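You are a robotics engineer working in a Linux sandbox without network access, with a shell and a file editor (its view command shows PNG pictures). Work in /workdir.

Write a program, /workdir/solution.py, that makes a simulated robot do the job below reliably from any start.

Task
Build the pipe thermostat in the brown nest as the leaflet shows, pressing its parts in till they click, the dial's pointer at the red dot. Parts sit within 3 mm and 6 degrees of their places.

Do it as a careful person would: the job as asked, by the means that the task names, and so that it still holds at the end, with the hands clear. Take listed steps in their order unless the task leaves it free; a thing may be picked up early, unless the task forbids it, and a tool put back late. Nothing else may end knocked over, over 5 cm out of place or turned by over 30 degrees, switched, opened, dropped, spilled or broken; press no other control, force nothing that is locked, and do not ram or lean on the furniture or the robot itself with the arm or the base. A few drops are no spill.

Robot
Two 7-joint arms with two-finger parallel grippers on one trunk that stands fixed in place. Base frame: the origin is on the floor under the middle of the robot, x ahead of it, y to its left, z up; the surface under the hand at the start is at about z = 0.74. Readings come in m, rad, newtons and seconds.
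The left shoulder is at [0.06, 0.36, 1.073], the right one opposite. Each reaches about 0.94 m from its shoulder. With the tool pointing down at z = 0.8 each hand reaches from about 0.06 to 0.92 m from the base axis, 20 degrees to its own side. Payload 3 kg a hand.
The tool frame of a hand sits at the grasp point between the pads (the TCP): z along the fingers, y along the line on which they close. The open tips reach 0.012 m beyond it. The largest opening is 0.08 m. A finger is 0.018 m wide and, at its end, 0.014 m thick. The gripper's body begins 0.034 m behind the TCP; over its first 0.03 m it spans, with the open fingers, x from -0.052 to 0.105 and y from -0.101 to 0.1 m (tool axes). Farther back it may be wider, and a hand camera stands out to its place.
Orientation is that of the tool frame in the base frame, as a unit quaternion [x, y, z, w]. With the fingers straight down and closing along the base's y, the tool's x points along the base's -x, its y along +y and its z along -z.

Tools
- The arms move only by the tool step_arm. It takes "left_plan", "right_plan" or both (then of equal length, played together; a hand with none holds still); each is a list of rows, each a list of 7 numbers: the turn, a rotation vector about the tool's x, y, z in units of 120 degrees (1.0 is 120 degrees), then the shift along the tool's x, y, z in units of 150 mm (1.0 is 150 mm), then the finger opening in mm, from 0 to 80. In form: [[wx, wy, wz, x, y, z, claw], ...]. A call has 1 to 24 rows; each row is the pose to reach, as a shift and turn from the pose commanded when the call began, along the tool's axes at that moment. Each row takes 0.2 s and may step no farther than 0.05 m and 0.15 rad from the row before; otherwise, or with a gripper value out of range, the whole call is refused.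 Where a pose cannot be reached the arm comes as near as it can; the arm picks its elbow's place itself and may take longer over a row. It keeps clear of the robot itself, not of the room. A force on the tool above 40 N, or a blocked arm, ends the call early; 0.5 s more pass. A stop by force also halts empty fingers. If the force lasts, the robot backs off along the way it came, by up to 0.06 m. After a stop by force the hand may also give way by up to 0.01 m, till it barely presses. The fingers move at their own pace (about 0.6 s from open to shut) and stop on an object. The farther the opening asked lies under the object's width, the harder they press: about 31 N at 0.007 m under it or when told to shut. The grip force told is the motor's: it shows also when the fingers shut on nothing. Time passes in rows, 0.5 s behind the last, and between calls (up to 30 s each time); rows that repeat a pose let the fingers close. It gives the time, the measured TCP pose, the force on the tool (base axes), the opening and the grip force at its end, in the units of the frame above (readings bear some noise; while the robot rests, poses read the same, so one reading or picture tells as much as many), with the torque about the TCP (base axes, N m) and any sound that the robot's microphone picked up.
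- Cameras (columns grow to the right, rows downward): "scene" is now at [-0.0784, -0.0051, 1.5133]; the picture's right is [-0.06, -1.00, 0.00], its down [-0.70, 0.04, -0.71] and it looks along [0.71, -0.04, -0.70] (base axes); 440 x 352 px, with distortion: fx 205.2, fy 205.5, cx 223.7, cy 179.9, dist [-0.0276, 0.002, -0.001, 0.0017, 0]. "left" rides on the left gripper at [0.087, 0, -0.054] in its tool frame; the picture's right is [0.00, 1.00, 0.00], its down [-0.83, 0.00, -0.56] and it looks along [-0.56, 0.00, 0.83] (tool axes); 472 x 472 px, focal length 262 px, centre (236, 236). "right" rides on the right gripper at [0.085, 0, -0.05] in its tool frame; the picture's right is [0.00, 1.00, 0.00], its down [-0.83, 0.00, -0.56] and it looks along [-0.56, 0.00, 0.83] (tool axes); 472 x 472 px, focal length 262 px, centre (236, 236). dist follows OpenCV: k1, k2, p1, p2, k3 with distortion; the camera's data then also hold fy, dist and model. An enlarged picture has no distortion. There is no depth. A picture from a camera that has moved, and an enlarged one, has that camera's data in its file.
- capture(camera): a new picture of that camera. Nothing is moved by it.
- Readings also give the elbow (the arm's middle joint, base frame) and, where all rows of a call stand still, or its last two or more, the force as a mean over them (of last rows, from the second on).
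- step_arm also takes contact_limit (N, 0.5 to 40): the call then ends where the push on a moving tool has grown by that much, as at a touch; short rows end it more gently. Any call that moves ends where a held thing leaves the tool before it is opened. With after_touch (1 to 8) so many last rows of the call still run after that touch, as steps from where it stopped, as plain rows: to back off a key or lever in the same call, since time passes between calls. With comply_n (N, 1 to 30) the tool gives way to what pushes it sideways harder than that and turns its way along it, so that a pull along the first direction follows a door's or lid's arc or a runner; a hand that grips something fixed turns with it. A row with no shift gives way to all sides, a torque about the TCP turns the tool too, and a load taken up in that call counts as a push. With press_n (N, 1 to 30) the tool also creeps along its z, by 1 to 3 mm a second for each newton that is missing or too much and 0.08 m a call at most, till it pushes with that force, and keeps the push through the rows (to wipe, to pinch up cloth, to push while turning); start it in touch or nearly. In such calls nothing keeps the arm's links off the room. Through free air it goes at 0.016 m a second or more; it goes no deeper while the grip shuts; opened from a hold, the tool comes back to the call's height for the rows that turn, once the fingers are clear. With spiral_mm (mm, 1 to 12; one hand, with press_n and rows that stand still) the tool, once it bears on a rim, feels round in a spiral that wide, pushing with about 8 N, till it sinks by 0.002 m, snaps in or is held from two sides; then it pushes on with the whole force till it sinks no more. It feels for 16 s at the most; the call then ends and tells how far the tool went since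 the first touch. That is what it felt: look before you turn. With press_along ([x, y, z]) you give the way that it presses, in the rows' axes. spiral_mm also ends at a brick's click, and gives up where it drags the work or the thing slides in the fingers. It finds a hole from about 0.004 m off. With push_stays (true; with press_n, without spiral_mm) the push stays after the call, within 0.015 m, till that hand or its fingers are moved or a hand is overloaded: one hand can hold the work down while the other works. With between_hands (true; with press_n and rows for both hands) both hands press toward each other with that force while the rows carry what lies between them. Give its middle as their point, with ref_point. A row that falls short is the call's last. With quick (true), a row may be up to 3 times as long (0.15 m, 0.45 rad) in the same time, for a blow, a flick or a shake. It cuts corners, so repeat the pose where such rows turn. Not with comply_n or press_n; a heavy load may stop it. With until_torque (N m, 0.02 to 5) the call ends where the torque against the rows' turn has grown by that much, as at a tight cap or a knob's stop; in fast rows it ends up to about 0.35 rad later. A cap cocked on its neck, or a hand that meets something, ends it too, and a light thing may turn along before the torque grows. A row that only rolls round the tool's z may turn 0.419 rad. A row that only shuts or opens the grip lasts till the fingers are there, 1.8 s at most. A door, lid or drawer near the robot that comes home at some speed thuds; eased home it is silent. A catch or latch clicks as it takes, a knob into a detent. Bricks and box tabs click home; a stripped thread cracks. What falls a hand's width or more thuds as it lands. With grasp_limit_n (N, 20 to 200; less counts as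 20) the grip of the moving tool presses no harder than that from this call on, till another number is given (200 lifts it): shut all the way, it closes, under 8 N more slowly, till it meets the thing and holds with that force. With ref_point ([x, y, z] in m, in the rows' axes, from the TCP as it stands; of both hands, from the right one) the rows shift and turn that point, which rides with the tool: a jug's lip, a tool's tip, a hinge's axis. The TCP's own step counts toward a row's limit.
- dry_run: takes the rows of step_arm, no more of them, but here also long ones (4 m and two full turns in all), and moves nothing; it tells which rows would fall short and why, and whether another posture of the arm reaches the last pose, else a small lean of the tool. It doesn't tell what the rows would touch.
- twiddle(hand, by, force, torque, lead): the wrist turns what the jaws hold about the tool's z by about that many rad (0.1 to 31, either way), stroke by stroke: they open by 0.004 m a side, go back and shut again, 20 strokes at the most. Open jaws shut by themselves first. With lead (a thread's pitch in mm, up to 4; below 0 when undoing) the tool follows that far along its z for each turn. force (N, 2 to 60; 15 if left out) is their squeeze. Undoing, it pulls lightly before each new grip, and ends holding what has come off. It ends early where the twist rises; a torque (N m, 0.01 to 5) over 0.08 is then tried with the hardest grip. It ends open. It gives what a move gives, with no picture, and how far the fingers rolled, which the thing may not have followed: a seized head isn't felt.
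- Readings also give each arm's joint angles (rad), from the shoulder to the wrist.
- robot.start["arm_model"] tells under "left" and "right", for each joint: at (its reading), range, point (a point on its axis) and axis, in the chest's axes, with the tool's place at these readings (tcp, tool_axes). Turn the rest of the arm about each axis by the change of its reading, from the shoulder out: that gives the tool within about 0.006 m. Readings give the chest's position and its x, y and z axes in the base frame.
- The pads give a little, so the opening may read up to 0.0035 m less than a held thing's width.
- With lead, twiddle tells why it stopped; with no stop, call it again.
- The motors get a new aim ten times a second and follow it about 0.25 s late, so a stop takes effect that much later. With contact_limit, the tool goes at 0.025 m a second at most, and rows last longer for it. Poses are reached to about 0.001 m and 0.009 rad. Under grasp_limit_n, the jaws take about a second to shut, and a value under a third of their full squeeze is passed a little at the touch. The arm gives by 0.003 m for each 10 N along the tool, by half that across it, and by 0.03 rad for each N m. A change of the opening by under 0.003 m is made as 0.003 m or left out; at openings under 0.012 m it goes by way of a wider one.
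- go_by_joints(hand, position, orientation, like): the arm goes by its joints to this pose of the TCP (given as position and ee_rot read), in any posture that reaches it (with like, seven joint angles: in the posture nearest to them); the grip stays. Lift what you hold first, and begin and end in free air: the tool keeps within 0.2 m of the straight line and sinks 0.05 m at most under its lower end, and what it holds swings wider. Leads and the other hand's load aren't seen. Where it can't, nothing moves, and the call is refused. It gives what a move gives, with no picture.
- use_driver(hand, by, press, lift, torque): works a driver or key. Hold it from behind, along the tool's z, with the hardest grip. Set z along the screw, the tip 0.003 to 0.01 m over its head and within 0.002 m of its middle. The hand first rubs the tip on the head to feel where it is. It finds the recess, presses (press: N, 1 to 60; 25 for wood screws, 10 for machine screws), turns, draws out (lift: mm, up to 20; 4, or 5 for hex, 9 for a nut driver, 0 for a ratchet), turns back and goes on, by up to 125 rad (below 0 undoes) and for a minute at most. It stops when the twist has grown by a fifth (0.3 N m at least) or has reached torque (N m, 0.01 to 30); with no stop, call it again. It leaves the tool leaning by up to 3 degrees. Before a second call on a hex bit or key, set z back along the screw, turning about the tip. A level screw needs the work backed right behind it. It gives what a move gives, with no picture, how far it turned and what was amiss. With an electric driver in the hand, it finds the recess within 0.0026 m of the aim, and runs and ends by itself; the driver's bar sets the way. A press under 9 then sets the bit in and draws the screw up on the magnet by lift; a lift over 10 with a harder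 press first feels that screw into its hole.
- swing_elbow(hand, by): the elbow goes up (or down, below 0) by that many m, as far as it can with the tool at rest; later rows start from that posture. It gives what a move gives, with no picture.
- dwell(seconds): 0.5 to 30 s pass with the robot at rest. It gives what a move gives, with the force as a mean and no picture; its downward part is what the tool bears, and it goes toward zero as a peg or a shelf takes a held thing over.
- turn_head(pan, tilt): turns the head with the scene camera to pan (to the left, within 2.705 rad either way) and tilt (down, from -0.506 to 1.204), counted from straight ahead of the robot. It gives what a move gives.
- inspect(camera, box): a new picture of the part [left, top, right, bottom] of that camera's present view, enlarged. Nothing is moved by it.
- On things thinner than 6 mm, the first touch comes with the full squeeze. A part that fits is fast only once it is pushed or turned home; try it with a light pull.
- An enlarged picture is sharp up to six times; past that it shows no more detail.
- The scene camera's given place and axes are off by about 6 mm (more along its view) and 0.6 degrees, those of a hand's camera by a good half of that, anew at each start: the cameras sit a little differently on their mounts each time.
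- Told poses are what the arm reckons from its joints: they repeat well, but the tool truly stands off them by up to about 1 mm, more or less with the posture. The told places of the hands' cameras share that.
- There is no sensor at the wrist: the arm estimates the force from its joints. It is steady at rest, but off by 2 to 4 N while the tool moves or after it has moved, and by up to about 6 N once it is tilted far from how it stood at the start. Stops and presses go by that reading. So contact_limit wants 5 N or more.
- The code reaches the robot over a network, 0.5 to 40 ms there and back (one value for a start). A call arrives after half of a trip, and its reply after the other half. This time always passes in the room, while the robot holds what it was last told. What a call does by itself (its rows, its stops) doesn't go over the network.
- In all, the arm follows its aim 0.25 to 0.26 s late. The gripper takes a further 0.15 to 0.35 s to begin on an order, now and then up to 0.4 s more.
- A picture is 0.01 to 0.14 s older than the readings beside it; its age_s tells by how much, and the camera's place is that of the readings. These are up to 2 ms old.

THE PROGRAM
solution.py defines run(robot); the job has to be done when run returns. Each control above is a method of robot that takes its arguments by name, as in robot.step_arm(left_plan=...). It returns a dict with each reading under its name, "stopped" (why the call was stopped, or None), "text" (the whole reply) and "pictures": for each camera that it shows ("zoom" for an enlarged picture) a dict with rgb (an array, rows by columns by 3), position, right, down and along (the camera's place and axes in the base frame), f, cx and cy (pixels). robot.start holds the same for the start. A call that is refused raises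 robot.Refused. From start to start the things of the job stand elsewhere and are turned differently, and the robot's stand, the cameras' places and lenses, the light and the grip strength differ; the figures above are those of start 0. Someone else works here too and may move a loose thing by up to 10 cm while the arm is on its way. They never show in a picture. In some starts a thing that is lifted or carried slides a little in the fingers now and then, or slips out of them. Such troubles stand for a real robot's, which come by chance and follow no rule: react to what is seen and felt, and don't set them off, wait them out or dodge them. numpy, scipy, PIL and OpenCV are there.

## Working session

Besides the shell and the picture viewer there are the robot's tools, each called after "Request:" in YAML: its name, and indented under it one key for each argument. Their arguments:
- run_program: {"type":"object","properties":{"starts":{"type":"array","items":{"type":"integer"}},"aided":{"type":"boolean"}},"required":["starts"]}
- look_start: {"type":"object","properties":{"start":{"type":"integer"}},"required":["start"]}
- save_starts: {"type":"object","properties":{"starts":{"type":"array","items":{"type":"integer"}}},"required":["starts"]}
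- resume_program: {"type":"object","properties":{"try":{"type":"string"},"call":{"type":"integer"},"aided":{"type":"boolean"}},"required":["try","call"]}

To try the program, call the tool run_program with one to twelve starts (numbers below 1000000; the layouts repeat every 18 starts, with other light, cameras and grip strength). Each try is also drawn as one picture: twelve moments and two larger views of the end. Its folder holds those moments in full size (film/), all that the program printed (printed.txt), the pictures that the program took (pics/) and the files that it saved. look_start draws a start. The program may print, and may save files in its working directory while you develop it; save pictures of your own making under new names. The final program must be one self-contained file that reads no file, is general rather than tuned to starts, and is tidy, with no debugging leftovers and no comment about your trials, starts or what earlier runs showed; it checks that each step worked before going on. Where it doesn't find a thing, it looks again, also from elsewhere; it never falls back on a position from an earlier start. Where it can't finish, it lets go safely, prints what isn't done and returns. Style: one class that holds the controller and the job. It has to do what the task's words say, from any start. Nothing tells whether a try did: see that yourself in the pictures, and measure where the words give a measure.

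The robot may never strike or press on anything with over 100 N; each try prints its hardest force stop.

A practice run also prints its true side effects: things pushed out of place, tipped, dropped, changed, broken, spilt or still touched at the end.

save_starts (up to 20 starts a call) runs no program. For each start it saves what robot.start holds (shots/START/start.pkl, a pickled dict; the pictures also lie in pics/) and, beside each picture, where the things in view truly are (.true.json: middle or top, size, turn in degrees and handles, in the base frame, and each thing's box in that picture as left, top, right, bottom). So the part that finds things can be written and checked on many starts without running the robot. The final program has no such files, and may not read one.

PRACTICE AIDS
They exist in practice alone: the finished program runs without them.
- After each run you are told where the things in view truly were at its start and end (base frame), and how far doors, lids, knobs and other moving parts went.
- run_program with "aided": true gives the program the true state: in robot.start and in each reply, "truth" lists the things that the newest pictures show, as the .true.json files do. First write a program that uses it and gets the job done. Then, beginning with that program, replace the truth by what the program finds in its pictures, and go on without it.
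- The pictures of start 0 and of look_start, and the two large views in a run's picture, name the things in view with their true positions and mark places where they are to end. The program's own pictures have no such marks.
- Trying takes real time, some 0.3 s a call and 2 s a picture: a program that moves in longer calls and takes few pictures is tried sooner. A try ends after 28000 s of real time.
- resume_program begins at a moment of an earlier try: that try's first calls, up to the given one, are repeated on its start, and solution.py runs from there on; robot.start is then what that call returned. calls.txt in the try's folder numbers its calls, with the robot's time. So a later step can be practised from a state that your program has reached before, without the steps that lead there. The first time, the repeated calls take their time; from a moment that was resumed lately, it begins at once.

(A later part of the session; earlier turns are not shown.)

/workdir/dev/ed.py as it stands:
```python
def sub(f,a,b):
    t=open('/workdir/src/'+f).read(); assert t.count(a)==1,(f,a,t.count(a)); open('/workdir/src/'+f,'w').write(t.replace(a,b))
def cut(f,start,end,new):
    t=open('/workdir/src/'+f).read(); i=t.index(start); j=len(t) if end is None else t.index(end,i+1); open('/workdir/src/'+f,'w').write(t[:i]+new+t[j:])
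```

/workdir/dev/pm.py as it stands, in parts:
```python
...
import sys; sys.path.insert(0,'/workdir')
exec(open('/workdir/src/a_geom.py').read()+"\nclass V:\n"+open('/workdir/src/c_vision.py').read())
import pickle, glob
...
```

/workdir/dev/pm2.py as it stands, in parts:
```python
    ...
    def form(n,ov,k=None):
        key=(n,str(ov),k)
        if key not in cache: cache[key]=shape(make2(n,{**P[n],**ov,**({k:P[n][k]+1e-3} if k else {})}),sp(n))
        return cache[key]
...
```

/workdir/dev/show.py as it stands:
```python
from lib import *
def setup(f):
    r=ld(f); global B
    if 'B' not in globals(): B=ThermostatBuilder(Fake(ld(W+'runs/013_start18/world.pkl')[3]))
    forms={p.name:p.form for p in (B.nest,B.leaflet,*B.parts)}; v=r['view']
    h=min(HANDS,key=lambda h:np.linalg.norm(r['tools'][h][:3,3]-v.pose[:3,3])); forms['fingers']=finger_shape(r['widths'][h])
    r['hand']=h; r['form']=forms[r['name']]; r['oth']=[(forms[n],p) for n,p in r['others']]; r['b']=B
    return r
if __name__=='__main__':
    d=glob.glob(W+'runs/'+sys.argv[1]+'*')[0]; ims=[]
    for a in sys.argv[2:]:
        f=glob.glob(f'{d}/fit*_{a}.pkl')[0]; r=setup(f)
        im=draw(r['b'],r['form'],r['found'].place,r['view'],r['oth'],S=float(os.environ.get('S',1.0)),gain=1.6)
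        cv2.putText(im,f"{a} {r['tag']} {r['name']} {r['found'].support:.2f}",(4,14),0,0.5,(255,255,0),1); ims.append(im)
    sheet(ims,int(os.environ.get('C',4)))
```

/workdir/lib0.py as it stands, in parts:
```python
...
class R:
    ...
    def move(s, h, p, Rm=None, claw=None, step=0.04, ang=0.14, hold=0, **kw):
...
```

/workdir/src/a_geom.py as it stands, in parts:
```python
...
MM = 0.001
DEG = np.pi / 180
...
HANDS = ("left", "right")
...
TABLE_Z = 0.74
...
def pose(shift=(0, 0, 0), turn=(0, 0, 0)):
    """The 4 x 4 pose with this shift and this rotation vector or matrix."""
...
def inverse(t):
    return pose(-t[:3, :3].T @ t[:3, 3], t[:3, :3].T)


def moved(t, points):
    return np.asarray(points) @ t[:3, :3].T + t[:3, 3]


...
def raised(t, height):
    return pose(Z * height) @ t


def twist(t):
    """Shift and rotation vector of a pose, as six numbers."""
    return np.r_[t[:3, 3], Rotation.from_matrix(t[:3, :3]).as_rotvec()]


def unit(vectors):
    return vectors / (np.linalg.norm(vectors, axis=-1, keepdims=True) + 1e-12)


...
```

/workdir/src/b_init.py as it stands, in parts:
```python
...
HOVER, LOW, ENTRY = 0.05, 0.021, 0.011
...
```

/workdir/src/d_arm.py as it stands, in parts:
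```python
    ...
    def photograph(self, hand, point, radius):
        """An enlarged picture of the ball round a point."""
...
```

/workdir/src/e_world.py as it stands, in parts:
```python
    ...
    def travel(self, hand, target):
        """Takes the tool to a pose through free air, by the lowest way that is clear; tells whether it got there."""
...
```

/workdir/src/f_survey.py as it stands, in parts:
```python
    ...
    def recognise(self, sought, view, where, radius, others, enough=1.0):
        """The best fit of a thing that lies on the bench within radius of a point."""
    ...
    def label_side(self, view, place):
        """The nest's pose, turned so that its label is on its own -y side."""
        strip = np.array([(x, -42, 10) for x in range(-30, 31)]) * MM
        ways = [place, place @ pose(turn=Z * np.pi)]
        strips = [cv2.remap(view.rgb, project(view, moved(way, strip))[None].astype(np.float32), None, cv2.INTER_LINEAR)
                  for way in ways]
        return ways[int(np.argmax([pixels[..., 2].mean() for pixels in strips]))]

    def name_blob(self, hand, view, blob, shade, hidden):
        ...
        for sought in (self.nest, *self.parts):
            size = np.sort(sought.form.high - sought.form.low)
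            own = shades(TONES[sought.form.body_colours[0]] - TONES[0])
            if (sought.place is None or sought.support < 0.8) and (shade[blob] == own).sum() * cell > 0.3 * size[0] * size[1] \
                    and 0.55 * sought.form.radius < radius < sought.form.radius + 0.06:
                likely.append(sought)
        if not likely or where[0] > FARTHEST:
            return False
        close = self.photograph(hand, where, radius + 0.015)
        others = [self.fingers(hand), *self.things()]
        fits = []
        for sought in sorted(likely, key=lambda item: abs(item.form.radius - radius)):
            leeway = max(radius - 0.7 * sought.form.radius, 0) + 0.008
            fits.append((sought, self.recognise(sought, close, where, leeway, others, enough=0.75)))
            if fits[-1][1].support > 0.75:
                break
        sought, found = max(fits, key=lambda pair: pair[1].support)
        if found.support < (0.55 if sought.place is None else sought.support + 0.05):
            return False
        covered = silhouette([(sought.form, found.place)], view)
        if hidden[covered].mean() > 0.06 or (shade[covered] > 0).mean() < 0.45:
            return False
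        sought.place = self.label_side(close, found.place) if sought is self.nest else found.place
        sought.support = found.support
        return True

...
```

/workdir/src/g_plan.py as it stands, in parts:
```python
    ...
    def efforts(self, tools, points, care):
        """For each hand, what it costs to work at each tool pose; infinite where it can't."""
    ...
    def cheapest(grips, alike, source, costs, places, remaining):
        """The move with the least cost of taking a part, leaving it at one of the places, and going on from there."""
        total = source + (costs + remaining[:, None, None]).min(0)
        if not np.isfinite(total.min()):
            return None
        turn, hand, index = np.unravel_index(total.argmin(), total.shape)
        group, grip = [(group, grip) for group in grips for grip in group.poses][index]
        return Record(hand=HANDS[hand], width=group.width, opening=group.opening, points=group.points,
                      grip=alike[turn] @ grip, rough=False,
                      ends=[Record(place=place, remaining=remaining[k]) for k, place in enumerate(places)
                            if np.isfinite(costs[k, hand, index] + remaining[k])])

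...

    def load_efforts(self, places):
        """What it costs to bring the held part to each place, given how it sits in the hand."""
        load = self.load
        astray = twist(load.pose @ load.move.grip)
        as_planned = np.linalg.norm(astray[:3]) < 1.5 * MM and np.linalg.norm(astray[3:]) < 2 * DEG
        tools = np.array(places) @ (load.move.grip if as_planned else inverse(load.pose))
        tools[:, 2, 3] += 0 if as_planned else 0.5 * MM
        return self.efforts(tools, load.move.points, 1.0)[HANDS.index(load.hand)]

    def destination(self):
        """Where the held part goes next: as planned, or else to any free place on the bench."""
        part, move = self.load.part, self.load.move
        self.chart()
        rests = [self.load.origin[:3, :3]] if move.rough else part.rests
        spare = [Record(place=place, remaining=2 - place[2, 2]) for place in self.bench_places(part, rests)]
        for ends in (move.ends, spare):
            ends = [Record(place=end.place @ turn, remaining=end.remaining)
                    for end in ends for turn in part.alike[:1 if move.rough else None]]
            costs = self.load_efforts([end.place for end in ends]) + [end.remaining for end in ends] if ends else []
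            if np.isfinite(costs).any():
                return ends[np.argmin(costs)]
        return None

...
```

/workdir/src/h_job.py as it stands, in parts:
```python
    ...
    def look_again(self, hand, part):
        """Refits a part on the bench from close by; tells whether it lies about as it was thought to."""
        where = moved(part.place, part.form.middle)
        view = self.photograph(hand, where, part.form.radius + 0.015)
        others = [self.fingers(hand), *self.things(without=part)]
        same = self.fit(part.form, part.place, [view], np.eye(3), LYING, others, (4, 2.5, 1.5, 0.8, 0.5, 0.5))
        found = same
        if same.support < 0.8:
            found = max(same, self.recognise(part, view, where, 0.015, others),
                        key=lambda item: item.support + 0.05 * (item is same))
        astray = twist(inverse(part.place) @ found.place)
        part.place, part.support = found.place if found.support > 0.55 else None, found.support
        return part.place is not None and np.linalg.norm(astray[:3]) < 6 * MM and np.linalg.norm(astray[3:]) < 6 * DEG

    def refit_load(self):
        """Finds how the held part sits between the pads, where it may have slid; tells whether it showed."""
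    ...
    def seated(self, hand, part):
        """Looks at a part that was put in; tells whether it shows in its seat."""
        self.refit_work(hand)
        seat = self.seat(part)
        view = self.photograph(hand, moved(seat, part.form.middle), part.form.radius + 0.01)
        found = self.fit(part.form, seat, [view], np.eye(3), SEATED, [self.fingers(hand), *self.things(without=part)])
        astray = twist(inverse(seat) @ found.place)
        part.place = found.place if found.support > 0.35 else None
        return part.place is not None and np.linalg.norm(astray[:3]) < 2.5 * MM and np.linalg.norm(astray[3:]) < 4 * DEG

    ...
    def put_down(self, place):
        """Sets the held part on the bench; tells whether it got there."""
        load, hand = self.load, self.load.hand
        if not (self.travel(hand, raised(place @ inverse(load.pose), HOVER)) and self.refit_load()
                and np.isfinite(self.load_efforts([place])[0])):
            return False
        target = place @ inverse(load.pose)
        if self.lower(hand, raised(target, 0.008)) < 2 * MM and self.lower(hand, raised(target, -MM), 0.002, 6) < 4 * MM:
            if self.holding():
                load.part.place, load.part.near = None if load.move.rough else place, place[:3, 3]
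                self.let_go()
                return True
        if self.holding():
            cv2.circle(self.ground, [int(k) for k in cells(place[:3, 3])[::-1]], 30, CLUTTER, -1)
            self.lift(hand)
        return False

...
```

```bash
cd /workdir/dev; python t_slid.py 021 > /tmp/slid.txt; grep -v switch /tmp/slid.txt | awk '{ if ($0 ~ /far (\+|-0\.0|-0\.1)/ || $0 ~ /new 0\.[0-6]/) print }'; wc -l /tmp/slid.txt
```

```text
start36 fit268_60.pkl termin old 0.84 new 0.84 [ 0.6 -0.3  0.7] far -0.10 [ -0.2  -3.  -12.5]
start36 fit312_74.pkl pilot  old 0.75 new 0.75 [ 0.9 -0.4  2.8] far -0.01 [0.6 0.7 3.1]
start36 fit315_75.pkl pilot  old 0.98 new 0.98 [ 0.5 -0.1  1.4] far +0.00 [0.8 0.9 4.3]
start36 fit352_88.pkl gromme old 0.99 new 0.99 [ 0.3 -0.7  0.2] far -0.12 [ -0.4   1.  -12.7]
start36 fit355_89.pkl gromme old 1.00 new 1.00 [-0.  -0.  -0.1] far -0.06 [-0.6  0.9 -6.8]
start36 fit358_92.pkl gromme old 0.99 new 0.99 [-0.1  0.1 -0. ] far -0.18 [  0.2   1.  -14.8]
start37 fit055_2.pkl base s old 0.93 new 0.93 [ 0.2 -1.1 -0.1] far -0.18 [ 1.2 -0.1 -0.3]
start37 fit150_31.pkl termin old 0.78 new 0.78 [ 0.5 -0.2  0.2] far +0.06 [ 0.9 -0.5  0.3]
start37 fit177_41.pkl pilot  old 0.78 new 0.78 [ 0.1 -0.4  0.5] far -0.18 [ 3.5  3.9 19.6]
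start37 fit182_42.pkl pilot  old 0.99 new 0.99 [-0.2  0.2  0. ] far +0.01 [ 1.6  2.1 10.1]
start37 fit197_44.pkl pilot  old 0.48 new 0.48 [ 0.2 -0.5 -0.1] far -0.18 [ 14.9  -8.4 -20.1]
start38 fit032_1.pkl base s old 0.90 new 0.90 [-0.1 -0.4 -0.1] far -0.13 [-1.6  0.2  0.5]
start38 fit034_2.pkl base s old 0.93 new 0.93 [-0.1  0.2  0. ] far -0.10 [-1.1 -0.4  1. ]
start38 fit163_41.pkl pilot  old 1.00 new 1.00 [0.2 0.2 0.8] far +0.00 [0.7 0.6 3.5]
start38 fit204_55.pkl gromme old 0.98 new 0.98 [ 0.3 -0.2  0.4] far -0.18 [ 4.6 -5.5 21.2]
start38 fit253_76.pkl dial old 0.98 new 0.98 [ 0.6 -0.   0. ] far -0.08 [ 0.3  0.  -4. ]
start38 fit259_77.pkl dial old 0.98 new 0.98 [ 0. -0.  0.] far -0.09 [ 0.6 -0.  -5.7]
start38 fit262_80.pkl dial old 0.98 new 0.98 [-0.  0. -0.] far -0.13 [ 0.8 -0.1 -6.5]
start39 fit095_23.pkl termin old 0.66 new 0.66 [ 0.1 -0.4  0.4] far -0.26 [-0.1 -2.4 12.3]
start39 fit167_43.pkl pilot  old 0.85 new 0.85 [0.2 0.8 0.3] far +0.02 [-0.1  0.1 -5.2]
start39 fit169_44.pkl pilot  old 0.91 new 0.91 [ 0.  -0.   0.4] far +0.01 [-0.  -0.  -5.5]
start39 fit184_46.pkl pilot  old 0.92 new 0.92 [ 0.3 -0.2  0.5] far -0.03 [1.4 0.6 5.6]
start39 fit189_47.pkl pilot  old 1.00 new 1.00 [0.1 0.1 0.5] far +0.00 [0.9 0.1 2.6]
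start39 fit204_49.pkl pilot  old 0.64 new 0.64 [ 0.1 -0.6 -0.4] far -0.13 [-7.8  6.5  6.7]
start39 fit226_60.pkl gromme old 0.96 new 0.96 [ 0.7 -0.7  0.1] far -0.12 [  0.    0.7 -15.4]
start39 fit229_61.pkl gromme old 0.99 new 0.99 [ 0.1 -0.1 -0. ] far -0.12 [-4.9  4.8 19.2]
start39 fit232_64.pkl gromme old 0.97 new 0.97 [-0.2  0.1 -0.1] far -0.19 [  0.1   1.1 -15. ]
145 /tmp/slid.txt
```

```bash
cd /workdir/dev; S=1.0 C=4 python show.py 021_start37 41 42 44 45 48 31 && cp ../view/m.png ../view/m2.png; grep pilot /tmp/slid.txt
```

```text
start36 fit312_74.pkl pilot  old 0.75 new 0.75 [ 0.9 -0.4  2.8] far -0.01 [0.6 0.7 3.1]
start36 fit315_75.pkl pilot  old 0.98 new 0.98 [ 0.5 -0.1  1.4] far +0.00 [0.8 0.9 4.3]
start36 fit330_77.pkl pilot  old 0.93 new 0.93 [ 1.  -0.9 -0.3] far -0.46 [-0.5  1.5 -5.3]
start36 fit332_78.pkl pilot  old 0.88 new 0.91 [ 0.2 -0.1 -0. ] far -0.22 [ 4.8 -1.6  8.1]
start36 fit335_81.pkl pilot  old 0.87 new 0.87 [ 0.1 -0.1 -0.1] far -0.27 [ 6.3 -1.9 11.4]
start37 fit177_41.pkl pilot  old 0.78 new 0.78 [ 0.1 -0.4  0.5] far -0.18 [ 3.5  3.9 19.6]
start37 fit182_42.pkl pilot  old 0.99 new 0.99 [-0.2  0.2  0. ] far +0.01 [ 1.6  2.1 10.1]
start37 fit197_44.pkl pilot  old 0.48 new 0.48 [ 0.2 -0.5 -0.1] far -0.18 [ 14.9  -8.4 -20.1]
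start37 fit200_45.pkl pilot  old 0.80 new 0.92 [-0.1  0.1  0.3] far -0.38 [ 0.2  0.8 -4.3]
start37 fit203_48.pkl pilot  old 0.96 new 0.96 [ 0. -0. -0.] far -0.45 [ 7.9 -2.8  9.3]
start38 fit158_40.pkl pilot  old 0.84 new 0.84 [-0.1  0.2 -1. ] far -0.29 [-2.9  0.8 -4.8]
start38 fit163_41.pkl pilot  old 1.00 new 1.00 [0.2 0.2 0.8] far +0.00 [0.7 0.6 3.5]
start38 fit178_43.pkl pilot  old 0.76 new 0.76 [ 0.9 -0.4 -0.3] far -0.43 [-6.3  5.9 15.6]
start38 fit181_44.pkl pilot  old 0.86 new 0.90 [ 0.2 -0.1  0.1] far -0.23 [ 4.8 -1.7  8.2]
start38 fit184_47.pkl pilot  old 0.87 new 0.87 [ 0.2 -0.2 -0.1] far -0.29 [0.9 0.3 4.2]
start39 fit167_43.pkl pilot  old 0.85 new 0.85 [0.2 0.8 0.3] far +0.02 [-0.1  0.1 -5.2]
start39 fit169_44.pkl pilot  old 0.91 new 0.91 [ 0.  -0.   0.4] far +0.01 [-0.  -0.  -5.5]
start39 fit184_46.pkl pilot  old 0.92 new 0.92 [ 0.3 -0.2  0.5] far -0.03 [1.4 0.6 5.6]
start39 fit189_47.pkl pilot  old 1.00 new 1.00 [0.1 0.1 0.5] far +0.00 [0.9 0.1 2.6]
start39 fit204_49.pkl pilot  old 0.64 new 0.64 [ 0.1 -0.6 -0.4] far -0.13 [-7.8  6.5  6.7]
start39 fit206_50.pkl pilot  old 0.88 new 0.92 [ 0.2 -0.1  0.2] far -0.26 [ 5.4 -1.9  8.7]
start39 fit209_53.pkl pilot  old 0.90 new 0.90 [ 0.1 -0.1 -0. ] far -0.43 [  0.2   2.6 -11.4]
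```

View /workdir/view/m2.png

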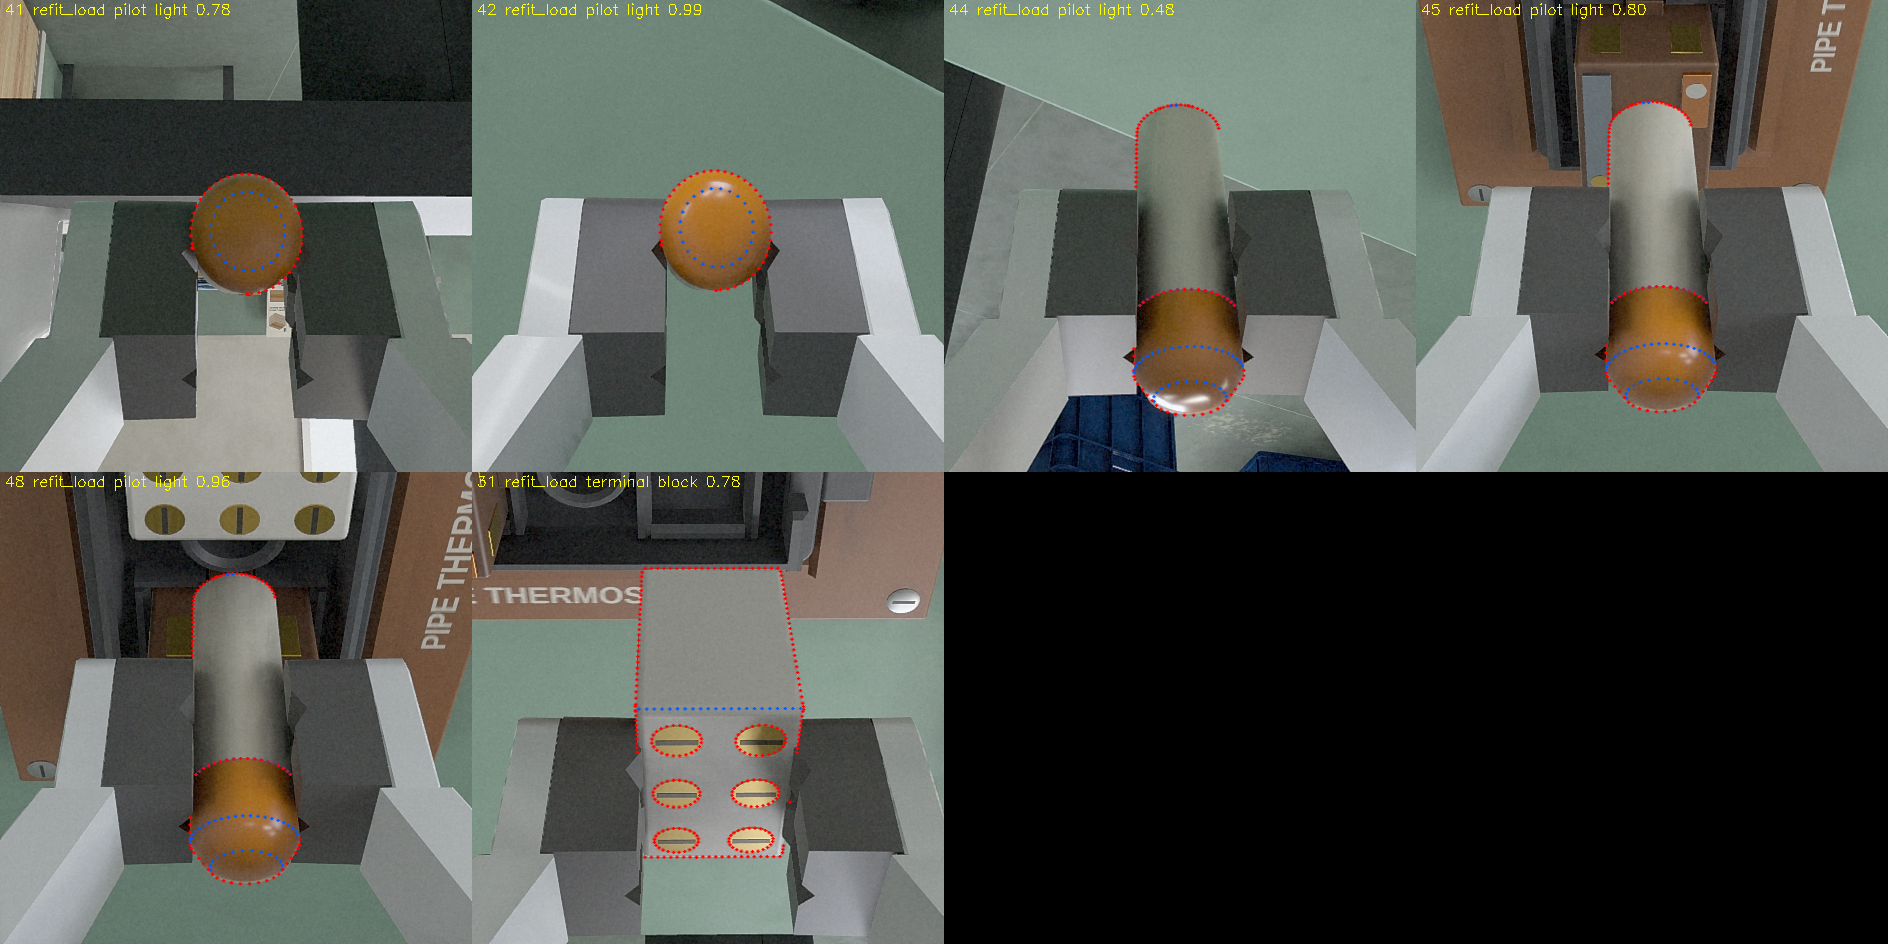

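```bash
cd /workdir/dev; cat > p2.py <<'EOF'
from ed import *
cut('g_plan.py','    def load_efforts(self, places):','    def destination(self):','''    def leaving(self, place, loose):
        """The tool's pose that leaves the held part at a place; loose, the part may settle a little by itself."""
        load = self.load
        planned, exact = place @ load.move.grip, place @ inverse(load.pose)
        if not loose or not close(planned, exact, 6 * MM, 7 * DEG):
            return exact
        return raised(planned, max(TABLE_Z - moved(planned @ load.pose, load.part.form.corners)[:, 2].min(), 0))

    def load_efforts(self, places, loose):
        """What it costs to bring the held part to each place, given how it sits in the hand."""
        load, tools = self.load, []
        for place, slack in zip(places, loose):
            planned, tool = place @ load.move.grip, self.leaving(place, slack)
            tools.append(planned if close(planned, tool, 1.5 * MM, 2 * DEG) else raised(tool, 0.5 * MM))
        return self.efforts(np.array(tools), load.move.points, 1.0)[HANDS.index(load.hand)]

''')
sub('g_plan.py','''            costs = self.load_efforts([end.place for end in ends]) + [end.remaining for end in ends] if ends else []
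            if np.isfinite(costs).any():''','''            remaining = np.array([end.remaining for end in ends])
            costs = self.load_efforts([end.place for end in ends], remaining > 0) + remaining if ends else []
            if np.isfinite(costs).any():''')
sub('g_plan.py','''        group, grip = [(group, grip) for group in grips for grip in group.poses][index]
        return Record(hand=HANDS[hand], width=group.width, opening=group.opening, points=group.points,
                      grip=alike[turn] @ grip, rough=False,''','''        group, number = [(group, number) for group in grips for number in range(len(group.poses))][index]
        group.costs[number] += 0.5  # so that a move which leads nowhere is not tried for ever
        return Record(hand=HANDS[hand], width=group.width, opening=group.opening, points=group.points,
                      grip=alike[turn] @ group.poses[number], rough=False,''')
sub('a_geom.py','''def unit(vectors):''','''def close(first, second, distance, angle):
    apart = twist(inverse(first) @ second)
    return np.linalg.norm(apart[:3]) < distance and np.linalg.norm(apart[3:]) < angle


def unit(vectors):''')
sub('f_survey.py','close = self.photograph(hand, where, radius + 0.015)','zoom = self.photograph(hand, where, radius + 0.015)')
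sub('f_survey.py','self.recognise(sought, close, where','self.recognise(sought, zoom, where')
sub('f_survey.py','self.label_side(close, found.place)','self.label_side(zoom, found.place)')
sub('h_job.py','''        astray = twist(inverse(part.place) @ found.place)
        part.place, part.support = found.place if found.support > 0.55 else None, found.support
        return part.place is not None and np.linalg.norm(astray[:3]) < 6 * MM and np.linalg.norm(astray[3:]) < 6 * DEG''',
'''        unmoved = close(part.place, found.place, 6 * MM, 6 * DEG)
        part.place, part.support = found.place if found.support > 0.55 else None, found.support
        return part.place is not None and unmoved''')
sub('h_job.py','''        astray = twist(inverse(seat) @ found.place)
        part.place = found.place if found.support > 0.35 else None
        return part.place is not None and np.linalg.norm(astray[:3]) < 2.5 * MM and np.linalg.norm(astray[3:]) < 4 * DEG''',
'''        part.place = found.place if found.support > 0.35 else None
        return part.place is not None and close(seat, found.place, 2.5 * MM, 4 * DEG)''')
sub('h_job.py','''        if not (self.travel(hand, raised(place @ inverse(load.pose), HOVER)) and self.refit_load()
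                and np.isfinite(self.load_efforts([place])[0])):
            return False
        target = place @ inverse(load.pose)
''','''        if not (self.travel(hand, raised(self.leaving(place, True), HOVER)) and self.refit_load()
                and np.isfinite(self.load_efforts([place], [True])[0])):
            return False
        target = self.leaving(place, True)
''')
sub('h_job.py','''                load.part.place, load.part.near = None if load.move.rough else place, place[:3, 3]
''','''                shift = (moved(target @ load.pose, load.part.form.middle) - moved(place, load.part.form.middle)) * (1, 1, 0)
                load.part.place, load.part.near = None if load.move.rough else pose(shift) @ place, place[:3, 3]
''')
sub('h_job.py','np.isfinite(self.load_efforts([place])[0])','np.isfinite(self.load_efforts([place], [False])[0])')
EOF
python p2.py; cd ..; python dev/build.py proxy exp4; cd dev; time python t_plan.py 18 19 22 25 2>&1 | tail
```

```text
1426 lines
18: [bas l w45 10/13>10/90 SEAT] [swi l w40 -35/-55>55/-120 ] [swi l w40 0/-120>0/0 SEAT] [ter r w30 -35/65>55/-90 ] [ter r w18 0/0>0/0 SEAT] [pil l w12 -30/-158>60/30 ] [pil r w12 0/-150>0/90 SEAT] [gro r w20 0/65>0/-90 SEAT] [cov r w52 0/157>0/90 SEAT] [dia r w31 -10/147>-10/45 SEAT] True 16s
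19: [pil l w37 35/-160>5/120 ] [bas l w45 0/-80>0/90 SEAT] [swi l w40 -35/18>55/90 ] [swi l w40 0/-90>0/-180 SEAT] [ter l w22 0/96>0/-30 ] [ter l w30 -35/-120>55/30 ] [ter l w18 0/-60>0/0 SEAT] [pil r w12 -30/-150>60/120 ] [pil l w12 0/-30>0/90 SEAT] [gro r w20 -10/100>-10/90 SEAT] [cov l w52 0/1>0/90 SEAT] [dia r w31 -20/177>-20/30 SEAT] True 26s
22: [bas r w45 0/159>0/90 SEAT] [swi l w44 -25/1>-25/150 ] [swi l w40 -35/150>55/30 ] [swi l w40 0/30>0/0 SEAT] [ter l w30 -35/-43>55/30 ] [ter r w18 0/120>0/180 SEAT] [pil r w12 -30/-39>60/120 ] [pil r w12 0/-60>0/90 SEAT] [gro r w20 -10/-58>-10/90 SEAT] [cov r w52 0/168>0/90 SEAT] [dia r w31 -10/67>-10/75 SEAT] True 20s
25: [bas l w45 -10/60>-10/-90 SEAT] [swi l w40 30/-159>30/90 ] [swi l w40 55/-90>-35/-150 ] [swi l w40 0/30>0/0 SEAT] [ter l w30 -35/-124>55/30 ] [ter r w18 0/120>0/180 SEAT] [pil r w12 -30/122>60/120 ] [pil r w12 0/-60>0/90 SEAT] [gro r w20 -10/-29>-10/90 SEAT] [cov r w52 0/-25>0/90 SEAT] [dia r w31 -10/109>-10/45 SEAT] True 24s
real	1m45.436s
user	1m40.993s
sys	0m4.607s
```

Request:
run_program:
  starts: [40,41,42,43,44,45,46,47]

```text
start 40: the program ran to its end; ended at 483 s after 308 calls; force stops 0; side effects: none; picture: runs/022_start40/film.png
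truly, at the start (base frame, m): black base shell middle [0.671, 0.143, 0.748], turned -21.0 degrees; brown bimetal switch middle [0.848, 0.094, 0.754], turned -89.0 degrees; white terminal block middle [0.783, 0.132, 0.749], turned -107.0 degrees; orange pilot light middle [0.814, -0.235, 0.746], turned -39.0 degrees; black cable grommet middle [0.754, -0.367, 0.749], turned 122.0 degrees; cream cover middle [0.632, -0.092, 0.754], turned -12.0 degrees; black dial middle [0.74, -0.298, 0.747], turned -98.0 degrees
truly, at the end (base frame, m): black base shell middle [0.77, -0.02, 0.758], turned -90.0 degrees; brown bimetal switch middle [0.77, 0.009, 0.775], turned -90.0 degrees; white terminal block middle [0.77, -0.047, 0.765], turned 90.0 degrees; orange pilot light middle [0.77, -0.025, 0.773], turned 55.0 degrees; black cable grommet middle [0.77, -0.071, 0.769], turned -90.0 degrees; cream cover middle [0.77, -0.015, 0.773], turned -90.0 degrees; black dial middle [0.77, 0.011, 0.795], turned -89.0 degrees; yellow test lead middle [0.669, -0.57, 0.742]
The thermostat is built.
home 1111111 499s

start 41: the program ran to its end; ended at 133 s after 95 calls; force stops 0; side effects: none; picture: runs/022_start41/film.png
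truly, at the start (base frame, m): black base shell middle [0.823, 0.324, 0.748], turned 38.0 degrees; brown bimetal switch middle [0.678, 0.078, 0.754], turned 178.0 degrees; white terminal block middle [0.83, 0.23, 0.749], turned -61.0 degrees; orange pilot light middle [0.829, -0.082, 0.746], turned 119.0 degrees; black cable grommet middle [0.79, -0.028, 0.749], turned 17.0 degrees; cream cover middle [0.716, -0.116, 0.754], turned -170.0 degrees; black dial middle [0.687, -0.22, 0.747], turned -127.0 degrees; yellow test lead middle [0.669, -0.47, 0.742]; yellow sample thermostat middle [0.782, -0.448, 0.745], turned -90.0 degrees
truly, at the end (base frame, m): black base shell middle [0.781, 0.176, 0.757], turned -166.0 degrees; brown bimetal switch middle [0.678, 0.078, 0.754], turned 178.0 degrees; white terminal block middle [0.829, 0.234, 0.749], turned 100.0 degrees; orange pilot light middle [0.829, -0.082, 0.746], turned 119.0 degrees; black cable grommet middle [0.588, -0.021, 0.749], turned 120.0 degrees; cream cover middle [0.716, -0.116, 0.754], turned -170.0 degrees; black dial middle [0.687, -0.22, 0.747], turned -127.0 degrees; yellow test lead middle [0.669, -0.47, 0.742]; red test lead middle [0.673, -0.56, 0.742]
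Not done; not in place: base shell, switch, terminal block, pilot light, grommet, cover, dial
home 0000000 144s

start 42: the program ran to its end; ended at 501 s after 315 calls; force stops 1, the hardest at 40 N; side effects: none; picture: runs/022_start42/film.png
truly, at the start (base frame, m): black base shell middle [0.626, 0.28, 0.748], turned 127.0 degrees; brown bimetal switch middle [0.803, 0.362, 0.754], turned 120.0 degrees; white terminal block middle [0.749, 0.24, 0.749], turned 89.0 degrees; orange pilot light middle [0.783, -0.245, 0.746], turned 79.0 degrees; black cable grommet middle [0.872, -0.013, 0.749], turned 43.0 degrees; cream cover middle [0.649, 0.105, 0.754], turned -111.0 degrees; black dial middle [0.715, -0.144, 0.747], turned -128.0 degrees; yellow test lead middle [0.669, -0.47, 0.742]
truly, at the end (base frame, m): black base shell middle [0.77, 0.079, 0.758], turned -90.0 degrees; brown bimetal switch middle [0.77, 0.108, 0.775], turned -90.0 degrees; white terminal block middle [0.77, 0.052, 0.765], turned 90.0 degrees; orange pilot light middle [0.77, 0.074, 0.773], turned -92.0 degrees; black cable grommet middle [0.77, 0.029, 0.769], turned -90.0 degrees; cream cover middle [0.77, 0.084, 0.773], turned -90.0 degrees; black dial middle [0.77, 0.11, 0.795], turned -90.0 degrees; yellow test lead middle [0.669, -0.47, 0.742]; red test lead middle [0.673, -0.56, 0.742]
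The thermostat is built.
home 1111111 521s

start 43: the program ran to its end; ended at 761 s after 515 calls; force stops 2, the hardest at 40 N; side effects: none; picture: runs/022_start43/film.png
truly, at the start (base frame, m): black base shell middle [0.814, 0.192, 0.748], turned 60.0 degrees; brown bimetal switch middle [0.848, 0.049, 0.754], turned 112.0 degrees; white terminal block middle [0.678, 0.189, 0.749], turned -123.0 degrees; orange pilot light middle [0.68, -0.075, 0.746], turned 122.0 degrees; black cable grommet middle [0.69, -0.007, 0.749], turned 151.0 degrees; cream cover middle [0.819, -0.381, 0.754], turned 155.0 degrees; black dial middle [0.69, -0.17, 0.747], turned -26.0 degrees
truly, at the end (base frame, m): black base shell middle [0.629, -0.001, 0.748], turned -2.0 degrees; orange pilot light middle [0.634, -0.001, 0.763], turned 178.0 degrees; black cable grommet middle [0.679, -0.003, 0.759], turned -2.0 degrees; cream cover middle [0.624, -0.001, 0.763], turned -2.0 degrees; black dial middle [0.598, 0.0, 0.785], turned 0.0 degrees; yellow test lead middle [0.669, -0.57, 0.742]
Not done; not in place: dial
home 1111110 904s

start 44: the program ran to its end; ended at 508 s after 326 calls; force stops 0; side effects: none; picture: runs/022_start44/film.png
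truly, at the start (base frame, m): black base shell middle [0.752, 0.2, 0.748], turned -82.0 degrees; brown bimetal switch middle [0.754, 0.378, 0.754], turned 179.0 degrees; white terminal block middle [0.847, 0.119, 0.749], turned 157.0 degrees; orange pilot light middle [0.763, -0.248, 0.746], turned -115.0 degrees; black cable grommet middle [0.674, -0.054, 0.749], turned 118.0 degrees; cream cover middle [0.652, -0.202, 0.754], turned -59.0 degrees; black dial middle [0.783, -0.344, 0.747], turned 19.0 degrees
truly, at the end (base frame, m): black base shell middle [0.77, -0.02, 0.758], turned -90.0 degrees; orange pilot light middle [0.77, -0.025, 0.773], turned -73.0 degrees; black cable grommet middle [0.77, -0.071, 0.769], turned -90.0 degrees; cream cover middle [0.77, -0.015, 0.773], turned -90.0 degrees; black dial middle [0.791, -0.124, 0.755], turned 9.0 degrees; yellow test lead middle [0.669, -0.57, 0.742]
Not done; not in place: dial
home 1111110 528s

start 45: the program ran to its end; ended at 658 s after 399 calls; force stops 0; side effects: none; picture: runs/022_start45/film.png
truly, at the start (base frame, m): black base shell middle [0.648, 0.289, 0.748], turned 157.0 degrees; brown bimetal switch middle [0.868, 0.253, 0.754], turned -71.0 degrees; white terminal block middle [0.879, 0.128, 0.749], turned -21.0 degrees; orange pilot light middle [0.626, 0.178, 0.746], turned -111.0 degrees; black cable grommet middle [0.733, 0.012, 0.749], turned 145.0 degrees; cream cover middle [0.76, -0.053, 0.754], turned -169.0 degrees; black dial middle [0.658, -0.179, 0.747], turned 96.0 degrees; yellow test lead middle [0.669, -0.37, 0.742]; yellow sample thermostat middle [0.782, -0.348, 0.745], turned -90.0 degrees; yellow test plug middle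 [0.78, -0.392, 0.745], turned -90.0 degrees; red test lead middle [0.673, -0.46, 0.742]
truly, at the end (base frame, m): black base shell middle [0.77, 0.18, 0.758], turned -90.0 degrees; brown bimetal switch middle [0.77, 0.209, 0.775], turned -90.0 degrees; white terminal block middle [0.77, 0.153, 0.765], turned 90.0 degrees; orange pilot light middle [0.77, 0.175, 0.773], turned 135.0 degrees; black cable grommet middle [0.77, 0.129, 0.769], turned -90.0 degrees; cream cover middle [0.77, 0.185, 0.773], turned -90.0 degrees; black dial middle [0.77, 0.211, 0.795], turned -89.0 degrees; yellow test lead middle [0.669, -0.37, 0.742]; red test lead middle [0.673, -0.46, 0.742]
The thermostat is built.
home 1111111 697s

start 46: the program ran to its end; ended at 490 s after 307 calls; force stops 0; side effects: none; picture: runs/022_start46/film.png
truly, at the start (base frame, m): black base shell middle [0.674, 0.237, 0.748], turned 97.0 degrees; brown bimetal switch middle [0.804, 0.223, 0.754], turned 44.0 degrees; white terminal block middle [0.704, 0.394, 0.749], turned 152.0 degrees; orange pilot light middle [0.72, -0.128, 0.746], turned -100.0 degrees; black cable grommet middle [0.624, -0.161, 0.749], turned 104.0 degrees; cream cover middle [0.622, 0.067, 0.754], turned 158.0 degrees; black dial middle [0.68, -0.209, 0.747], turned -133.0 degrees
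truly, at the end (base frame, m): black base shell middle [0.77, 0.029, 0.758], turned -90.0 degrees; brown bimetal switch middle [0.77, 0.058, 0.775], turned -90.0 degrees; white terminal block middle [0.77, 0.002, 0.765], turned 90.0 degrees; orange pilot light middle [0.77, 0.024, 0.773], turned 104.0 degrees; black cable grommet middle [0.77, -0.021, 0.769], turned -90.0 degrees; cream cover middle [0.77, 0.034, 0.773], turned -90.0 degrees; black dial middle [0.77, 0.06, 0.795], turned -90.0 degrees; yellow test lead middle [0.669, -0.52, 0.742]
The thermostat is built.
home 1111111 505s

start 47: the program ran to its end; ended at 626 s after 392 calls; force stops 0; side effects: none; picture: runs/022_start47/film.png
truly, at the start (base frame, m): black base shell middle [0.766, 0.184, 0.748], turned 37.0 degrees; brown bimetal switch middle [0.676, -0.141, 0.754], turned 175.0 degrees; white terminal block middle [0.662, 0.066, 0.749], turned -107.0 degrees; orange pilot light middle [0.776, -0.277, 0.746], turned 147.0 degrees; black cable grommet middle [0.829, -0.175, 0.749], turned -145.0 degrees; cream cover middle [0.782, -0.372, 0.754], turned -96.0 degrees; black dial middle [0.669, -0.216, 0.747], turned 140.0 degrees
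truly, at the end (base frame, m): black base shell middle [0.77, -0.02, 0.758], turned -90.0 degrees; white terminal block middle [0.77, -0.047, 0.765], turned 90.0 degrees; orange pilot light middle [0.77, -0.025, 0.773], turned -107.0 degrees; black cable grommet middle [0.77, -0.071, 0.769], turned -90.0 degrees; cream cover middle [0.77, -0.015, 0.773], turned -90.0 degrees; black dial middle [0.77, 0.011, 0.795], turned -90.0 degrees; yellow test lead middle [0.669, -0.57, 0.742]
The thermostat is built.
home 1111111 652s
```

```bash
cd /workdir; python dev/sumr.py 022
```

```text
2_start40 survey |bas r45/-0S ok(-0.5 0.3 -0.7 0.1°) s0.87 |swi l44/-25 |swi l40/-35 |swi l40/0S ok(-0.0 0.5 -0.1 -0.0°) s0.88 |ter l30/-35 |ter r18/0S STOP:(right hand): the held thing left the tool; the commanded pose@197 TRAVEL@198 survey |ter r18/-0S ok(0.0 -0.4 0.0 -180.0°) s0.97 |pil r12/-30 STOP:(right hand): the held thing left the tool; the commanded pose@256 TRAVEL@257 survey |pil r37/0 |pil l12/-30 |pil r12/0S ok(-0.8 0.5 0.4 0.1°) s0.99 |gro r20/-10S ok(0.2 0.2 0.3 -0.1°) s0.73 |cov r52/-0S ok(-0.1 0.3 0.4 -0.1°) s0.97 |dia r31/-10S ok(-0.7 0.5 -1.1 0.2°) s0.93 

2_start41 survey |gro l19/-20 LOAD0.22[-1, 0, 0, 0, -5, 0]@52 SLID[0, 0, 0, 0, 0, 0]@53 LOAD0.21[-1, 0, 0, 0, -5, 0]@55 SLID[0, 0, 0, 0, 0, 0]@56 LOAD0.22[-1, 0, -1, 0, -6, 0]@60 SLID[0, 0, 0, 0, 0, 0]@61 LOAD0.2[-1, 0, 0, 0, -5, 0]@63 SLID[0, 0, 0, 0, 0, 0]@64 LOAD0.21[-1, 0, -1, 0, -5, 0]@68 SLID[0, 0, 0, 0, 0, 0]@69 LOAD0.23[-1, 0, 0, 0, -5, 0]@71 SLID[0, 0, 0, 0, 0, 0]@72 |bas l45/0S STOP:(left hand): the held thing left the tool; the commanded pose @97 TRAVEL@98 SURVEY ['base shell'] 

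2_start42 survey |bas l45/0S survey |bas l45/0S ok(0.1 0.0 -0.8 0.0°) s0.93 |swi l44/0 |swi r40/55 |swi l40/0S ok(0.2 0.7 -0.1 -0.2°) s0.87 |ter l22/0 |ter r30/-35 |ter l18/0S ok(0.2 -0.1 0.1 179.9°) s0.98 |pil r12/-30 |pil l12/0S ok(0.2 0.3 0.0 -0.3°) s0.97 |gro r20/-35 |gro r20/10S ok(-0.5 0.2 0.1 0.1°) s0.94 |cov l52/0S ok(-0.6 -0.0 0.1 -0.0°) s0.97 |dia l31/-10S LOAD0.96[-2, 0, 0, 0, 0, 0]@457 ok(0.1 0.6 -1.2 -0.0°) heard: pop | stopped in row 1 @476 STOP:in row 1 (left hand): the force on the tool passed its limit a@476 s0.95 

2_start43 survey |bas l45/-10S ok(0.8 0.7 -0.7 -0.2°) s0.69 |swi l40/30 LOAD0.11[-1, 0, 2, 0, 6, 0]@88 SLID[0, 0, 0, 0, 0, 0]@89 LOAD0.12[-1, 0, 2, 0, 8, 0]@91 SLID[0, 0, 0, 0, 0, 0]@92 LOAD0.14[1, 0, 0, 0, 7, 0]@97 SLID[0, 0, 0, 0, 0, 0]@98 LOAD0.13[1, 0, 0, 0, 7, 1]@100 SLID[0, 0, 0, 0, 0, 0]@101 LOAD0.14[1, 0, 0, 0, 7, 1]@105 SLID[0, 0, 0, 0, 0, 0]@106 LOAD0.13[1, 0, 0, 0, 7, 1]@108 SLID[0, 0, 0, 0, 0, 0]@109 LOAD0.14[1, 0, 0, 0, 7, 0]@113 SLID[0, 0, 0, 0, 0, 0]@114 LOAD0.13[1, 0, 1, 0, 8, 1]@116 SLID[0, 0, 0, 0, 0, 0]@117 LOAD0.14[1, 0, 0, 0, 7, 1]@121 SLID[0, 0, 0, 0, 0, 0]@122 LOAD0.13[1, 0, 0, 0, 7, 1]@124 SLID[0, 0, 0, 0, 0, 0]@125 LOAD0.13[1, 0, 0, 0, 7, 1]@129 SLID[0, 0, 0, 0, 0, 0]@130 TRAVEL@131 survey |swi l40/55 |swi l40/0S p7 spiral@197 STOP:in row 4 (left hand): it sank and bears again, or is held from@197 STUCK NOCLICK(-0.2 -1.1 5.2 -0.1°) LOAD0.32[-1, 0, 1, 0, 1, 0]@202 SLID[0, 0, 4, 0, -1, 0]@203 ok(0.8 1.8 -1.1 0.1°) s0.91 |ter l30/-35 |ter r18/0S ok(-0.1 0.7 -0.2 0.0°) s0.98 |pil r12/-30 |pil r12/-0S ok(-0.5 0.5 0.1 -179.9°) s0.99 |gro r20/-10S ok(0.1 -0.0 0.4 -0.1°) s0.71 |cov r52/-0S ok(0.2 -0.1 0.2 0.1°) s0.97 |dia r31/-10S ok(-0.8 0.3 -1.7 0.1°) s0.96 |dia l31/-0S NEST0.57@484 p7 spiral@489 STOP:in row 4 (left hand):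 it sank and bears again, or is held from@489 P30 ok NOCLICK(-0.2 -0.5 -1.6 -0.6°) NEST0.68@498 s0.94 |dia r31/-10S NEST0.59@525 P30 ok NOCLICK(-1.1 0.9 -1.8 0.2°) s0.95 |dia l31/-0S P30 ok NOCLICK(0.2 0.5 -0.5 -0.1°) s0.90 |dia l31/0S STOP:in row 12 (left hand): the force on the tool passed its limit @606 P30 ok NOCLICK(0.4 0.5 -1.5 0.1°) s0.93 |dia r31/-10S p7 P30 STOP:in row 7 (right hand): the force on the tool passed its limit @647 ok NOCLICK(-1.7 -0.1 -1.9 -0.2°) s0.91 |dia l31/-0S NEST0.59@675 NEST0.58@681 p7 P30 ok NOCLICK(0.1 1.6 -3.1 -0.5°) s0.93 |dia r31/10S NEST0.39@715 NEST0.35@724 NEST0.39@733 TRAVEL@763 SURVEY ['dial'] 

2_start44 survey |bas l45/-10S LOOK0.01@44 survey |bas l45/10S ok(0.1 0.5 -0.7 0.0°) s0.87 |swi l44/-0 |swi l40/-35 |swi l40/-0S ok(0.1 -0.0 -0.1 0.1°) s0.83 |ter l30/-20 |ter r30/-35 |ter r18/0S ok(-0.2 0.6 -0.1 0.0°) s0.97 |pil r37/0 |pil l12/-30 |pil r12/0S ok(-0.5 0.6 0.4 -0.2°) s0.98 |gro r20/-10S ok(0.2 0.0 0.6 0.1°) s0.72 |cov r52/-0S ok(-0.3 -0.0 0.1 0.0°) s0.97 |dia r31/-10S STOP:(right hand): the held thing left the tool; the commanded pose@440 TRAVEL@441 SURVEY ['dial'] 

2_start45 survey |ter l30/-25 |bas l45/-0S LOAD0.86[0, 0, 3, 0, 0, 0]@86 ok(0.3 0.4 -1.3 -0.1°) s0.76 |swi l44/20 |swi r40/55 LOAD0.46[-1, 0, 1, 0, 6, 0]@136 SLID[-13, 0, 7, 0, 0, 0]@137 |swi l40/0S STOP:in row 5 (left hand): the held thing left the tool; the comman@160 survey |swi l40/0S p7 spiral@215 STOP:in row 4 (left hand): it sank and bears again, or is held from@215 STUCK NOCLICK(1.0 -0.8 5.6 -0.2°) LOAD0.37[1, 0, 1, 0, -5, 1]@220 SLID[0, 0, 4, 0, -1, 0]@221 ok(0.1 1.0 -0.3 0.1°) s0.89 |ter l30/-35 |ter l18/0S ok(0.1 0.1 0.4 180.0°) s0.98 |pil l12/-30 |pil l12/0S STOP:(left hand): the held thing left the tool; the commanded pose @348 TRAVEL@349 survey |pil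 l37/-0 |pil l12/-30 STOP:(left hand): the held thing left the tool; the commanded pose @394 TRAVEL@395 survey |pil l37/-0 LOOK0.02@409 survey |pil l12/-30 |pil l12/-0S ok(-0.3 0.6 0.5 0.1°) s0.96 |gro l20/-0S ok(-0.0 0.3 0.5 -0.2°) s0.51 |cov l52/10S ok(0.4 0.1 -0.3 -0.2°) s0.95 |dia l31/10S ok(0.8 1.0 -2.4 -0.3°) s0.91 

2_start46 survey |bas l45/0S ok(0.8 0.5 -0.5 0.1°) s0.72 |swi l44/-0 |swi r40/55 |swi l40/0S ok(0.1 0.6 -0.4 0.0°) s0.85 |ter l22/0 |ter r30/-35 |ter l18/10S ok(0.3 0.5 -0.2 179.9°) s0.98 |pil r37/5 |pil l12/-30 |pil l12/0S SLID[-3, 0, 2, 0, 3, 0]@300 LOAD0.64[3, 0, -2, 0, -2, 0]@304 SLID[3, 0, -2, 0, -2, 0]@305 ok(0.1 0.6 -0.1 179.8°) s0.95 |gro r20/0S p7 ok(0.2 -0.0 0.2 0.2°) s0.56 |cov l52/-0S ok(0.1 0.2 0.1 0.1°) s0.99 |dia r31/10S ok(-0.3 0.3 -0.4 -0.0°) s0.96 

2_start47 survey |bas l45/10S ok(-0.0 0.7 -0.7 0.2°) s0.92 |swi l40/-35 |swi l40/0S ok(-0.2 0.9 -0.1 0.1°) s0.89 |ter l22/0 |ter r30/-35 STOP:in row 6 (right hand): the held thing left the tool; the comma@178 survey |ter l22/0 |ter r30/-35 |ter r18/0S LOAD0.97[0, 0, 3, 0, -1, 0]@240 STOP:(right hand): the held thing left the tool; the commanded pose@243 TRAVEL@244 survey |ter r22/-35 |ter l18/55 LOAD0.51[0, 0, 0, 0, 2, 0]@291 |ter r18/-0S p7 ok(-0.2 0.3 -0.5 0.2°) s0.97 |pil r37/-0 |pil l12/-30 |pil r12/0S ok(-0.2 0.6 0.2 0.1°) s0.98 |gro r20/-10S ok(0.4 0.0 0.3 0.4°) s0.73 |cov r52/-0S ok(-0.2 -0.2 0.3 0.2°) s0.97 |dia r31/-10S STOP:(right hand): the held thing left the tool; the commanded pose@539 TRAVEL@540 survey |dia r31/10S NEST0.69@564 p7 ok(-0.2 -0.1 -2.8 -0.4°) NEST0.6@581 s0.90 
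```

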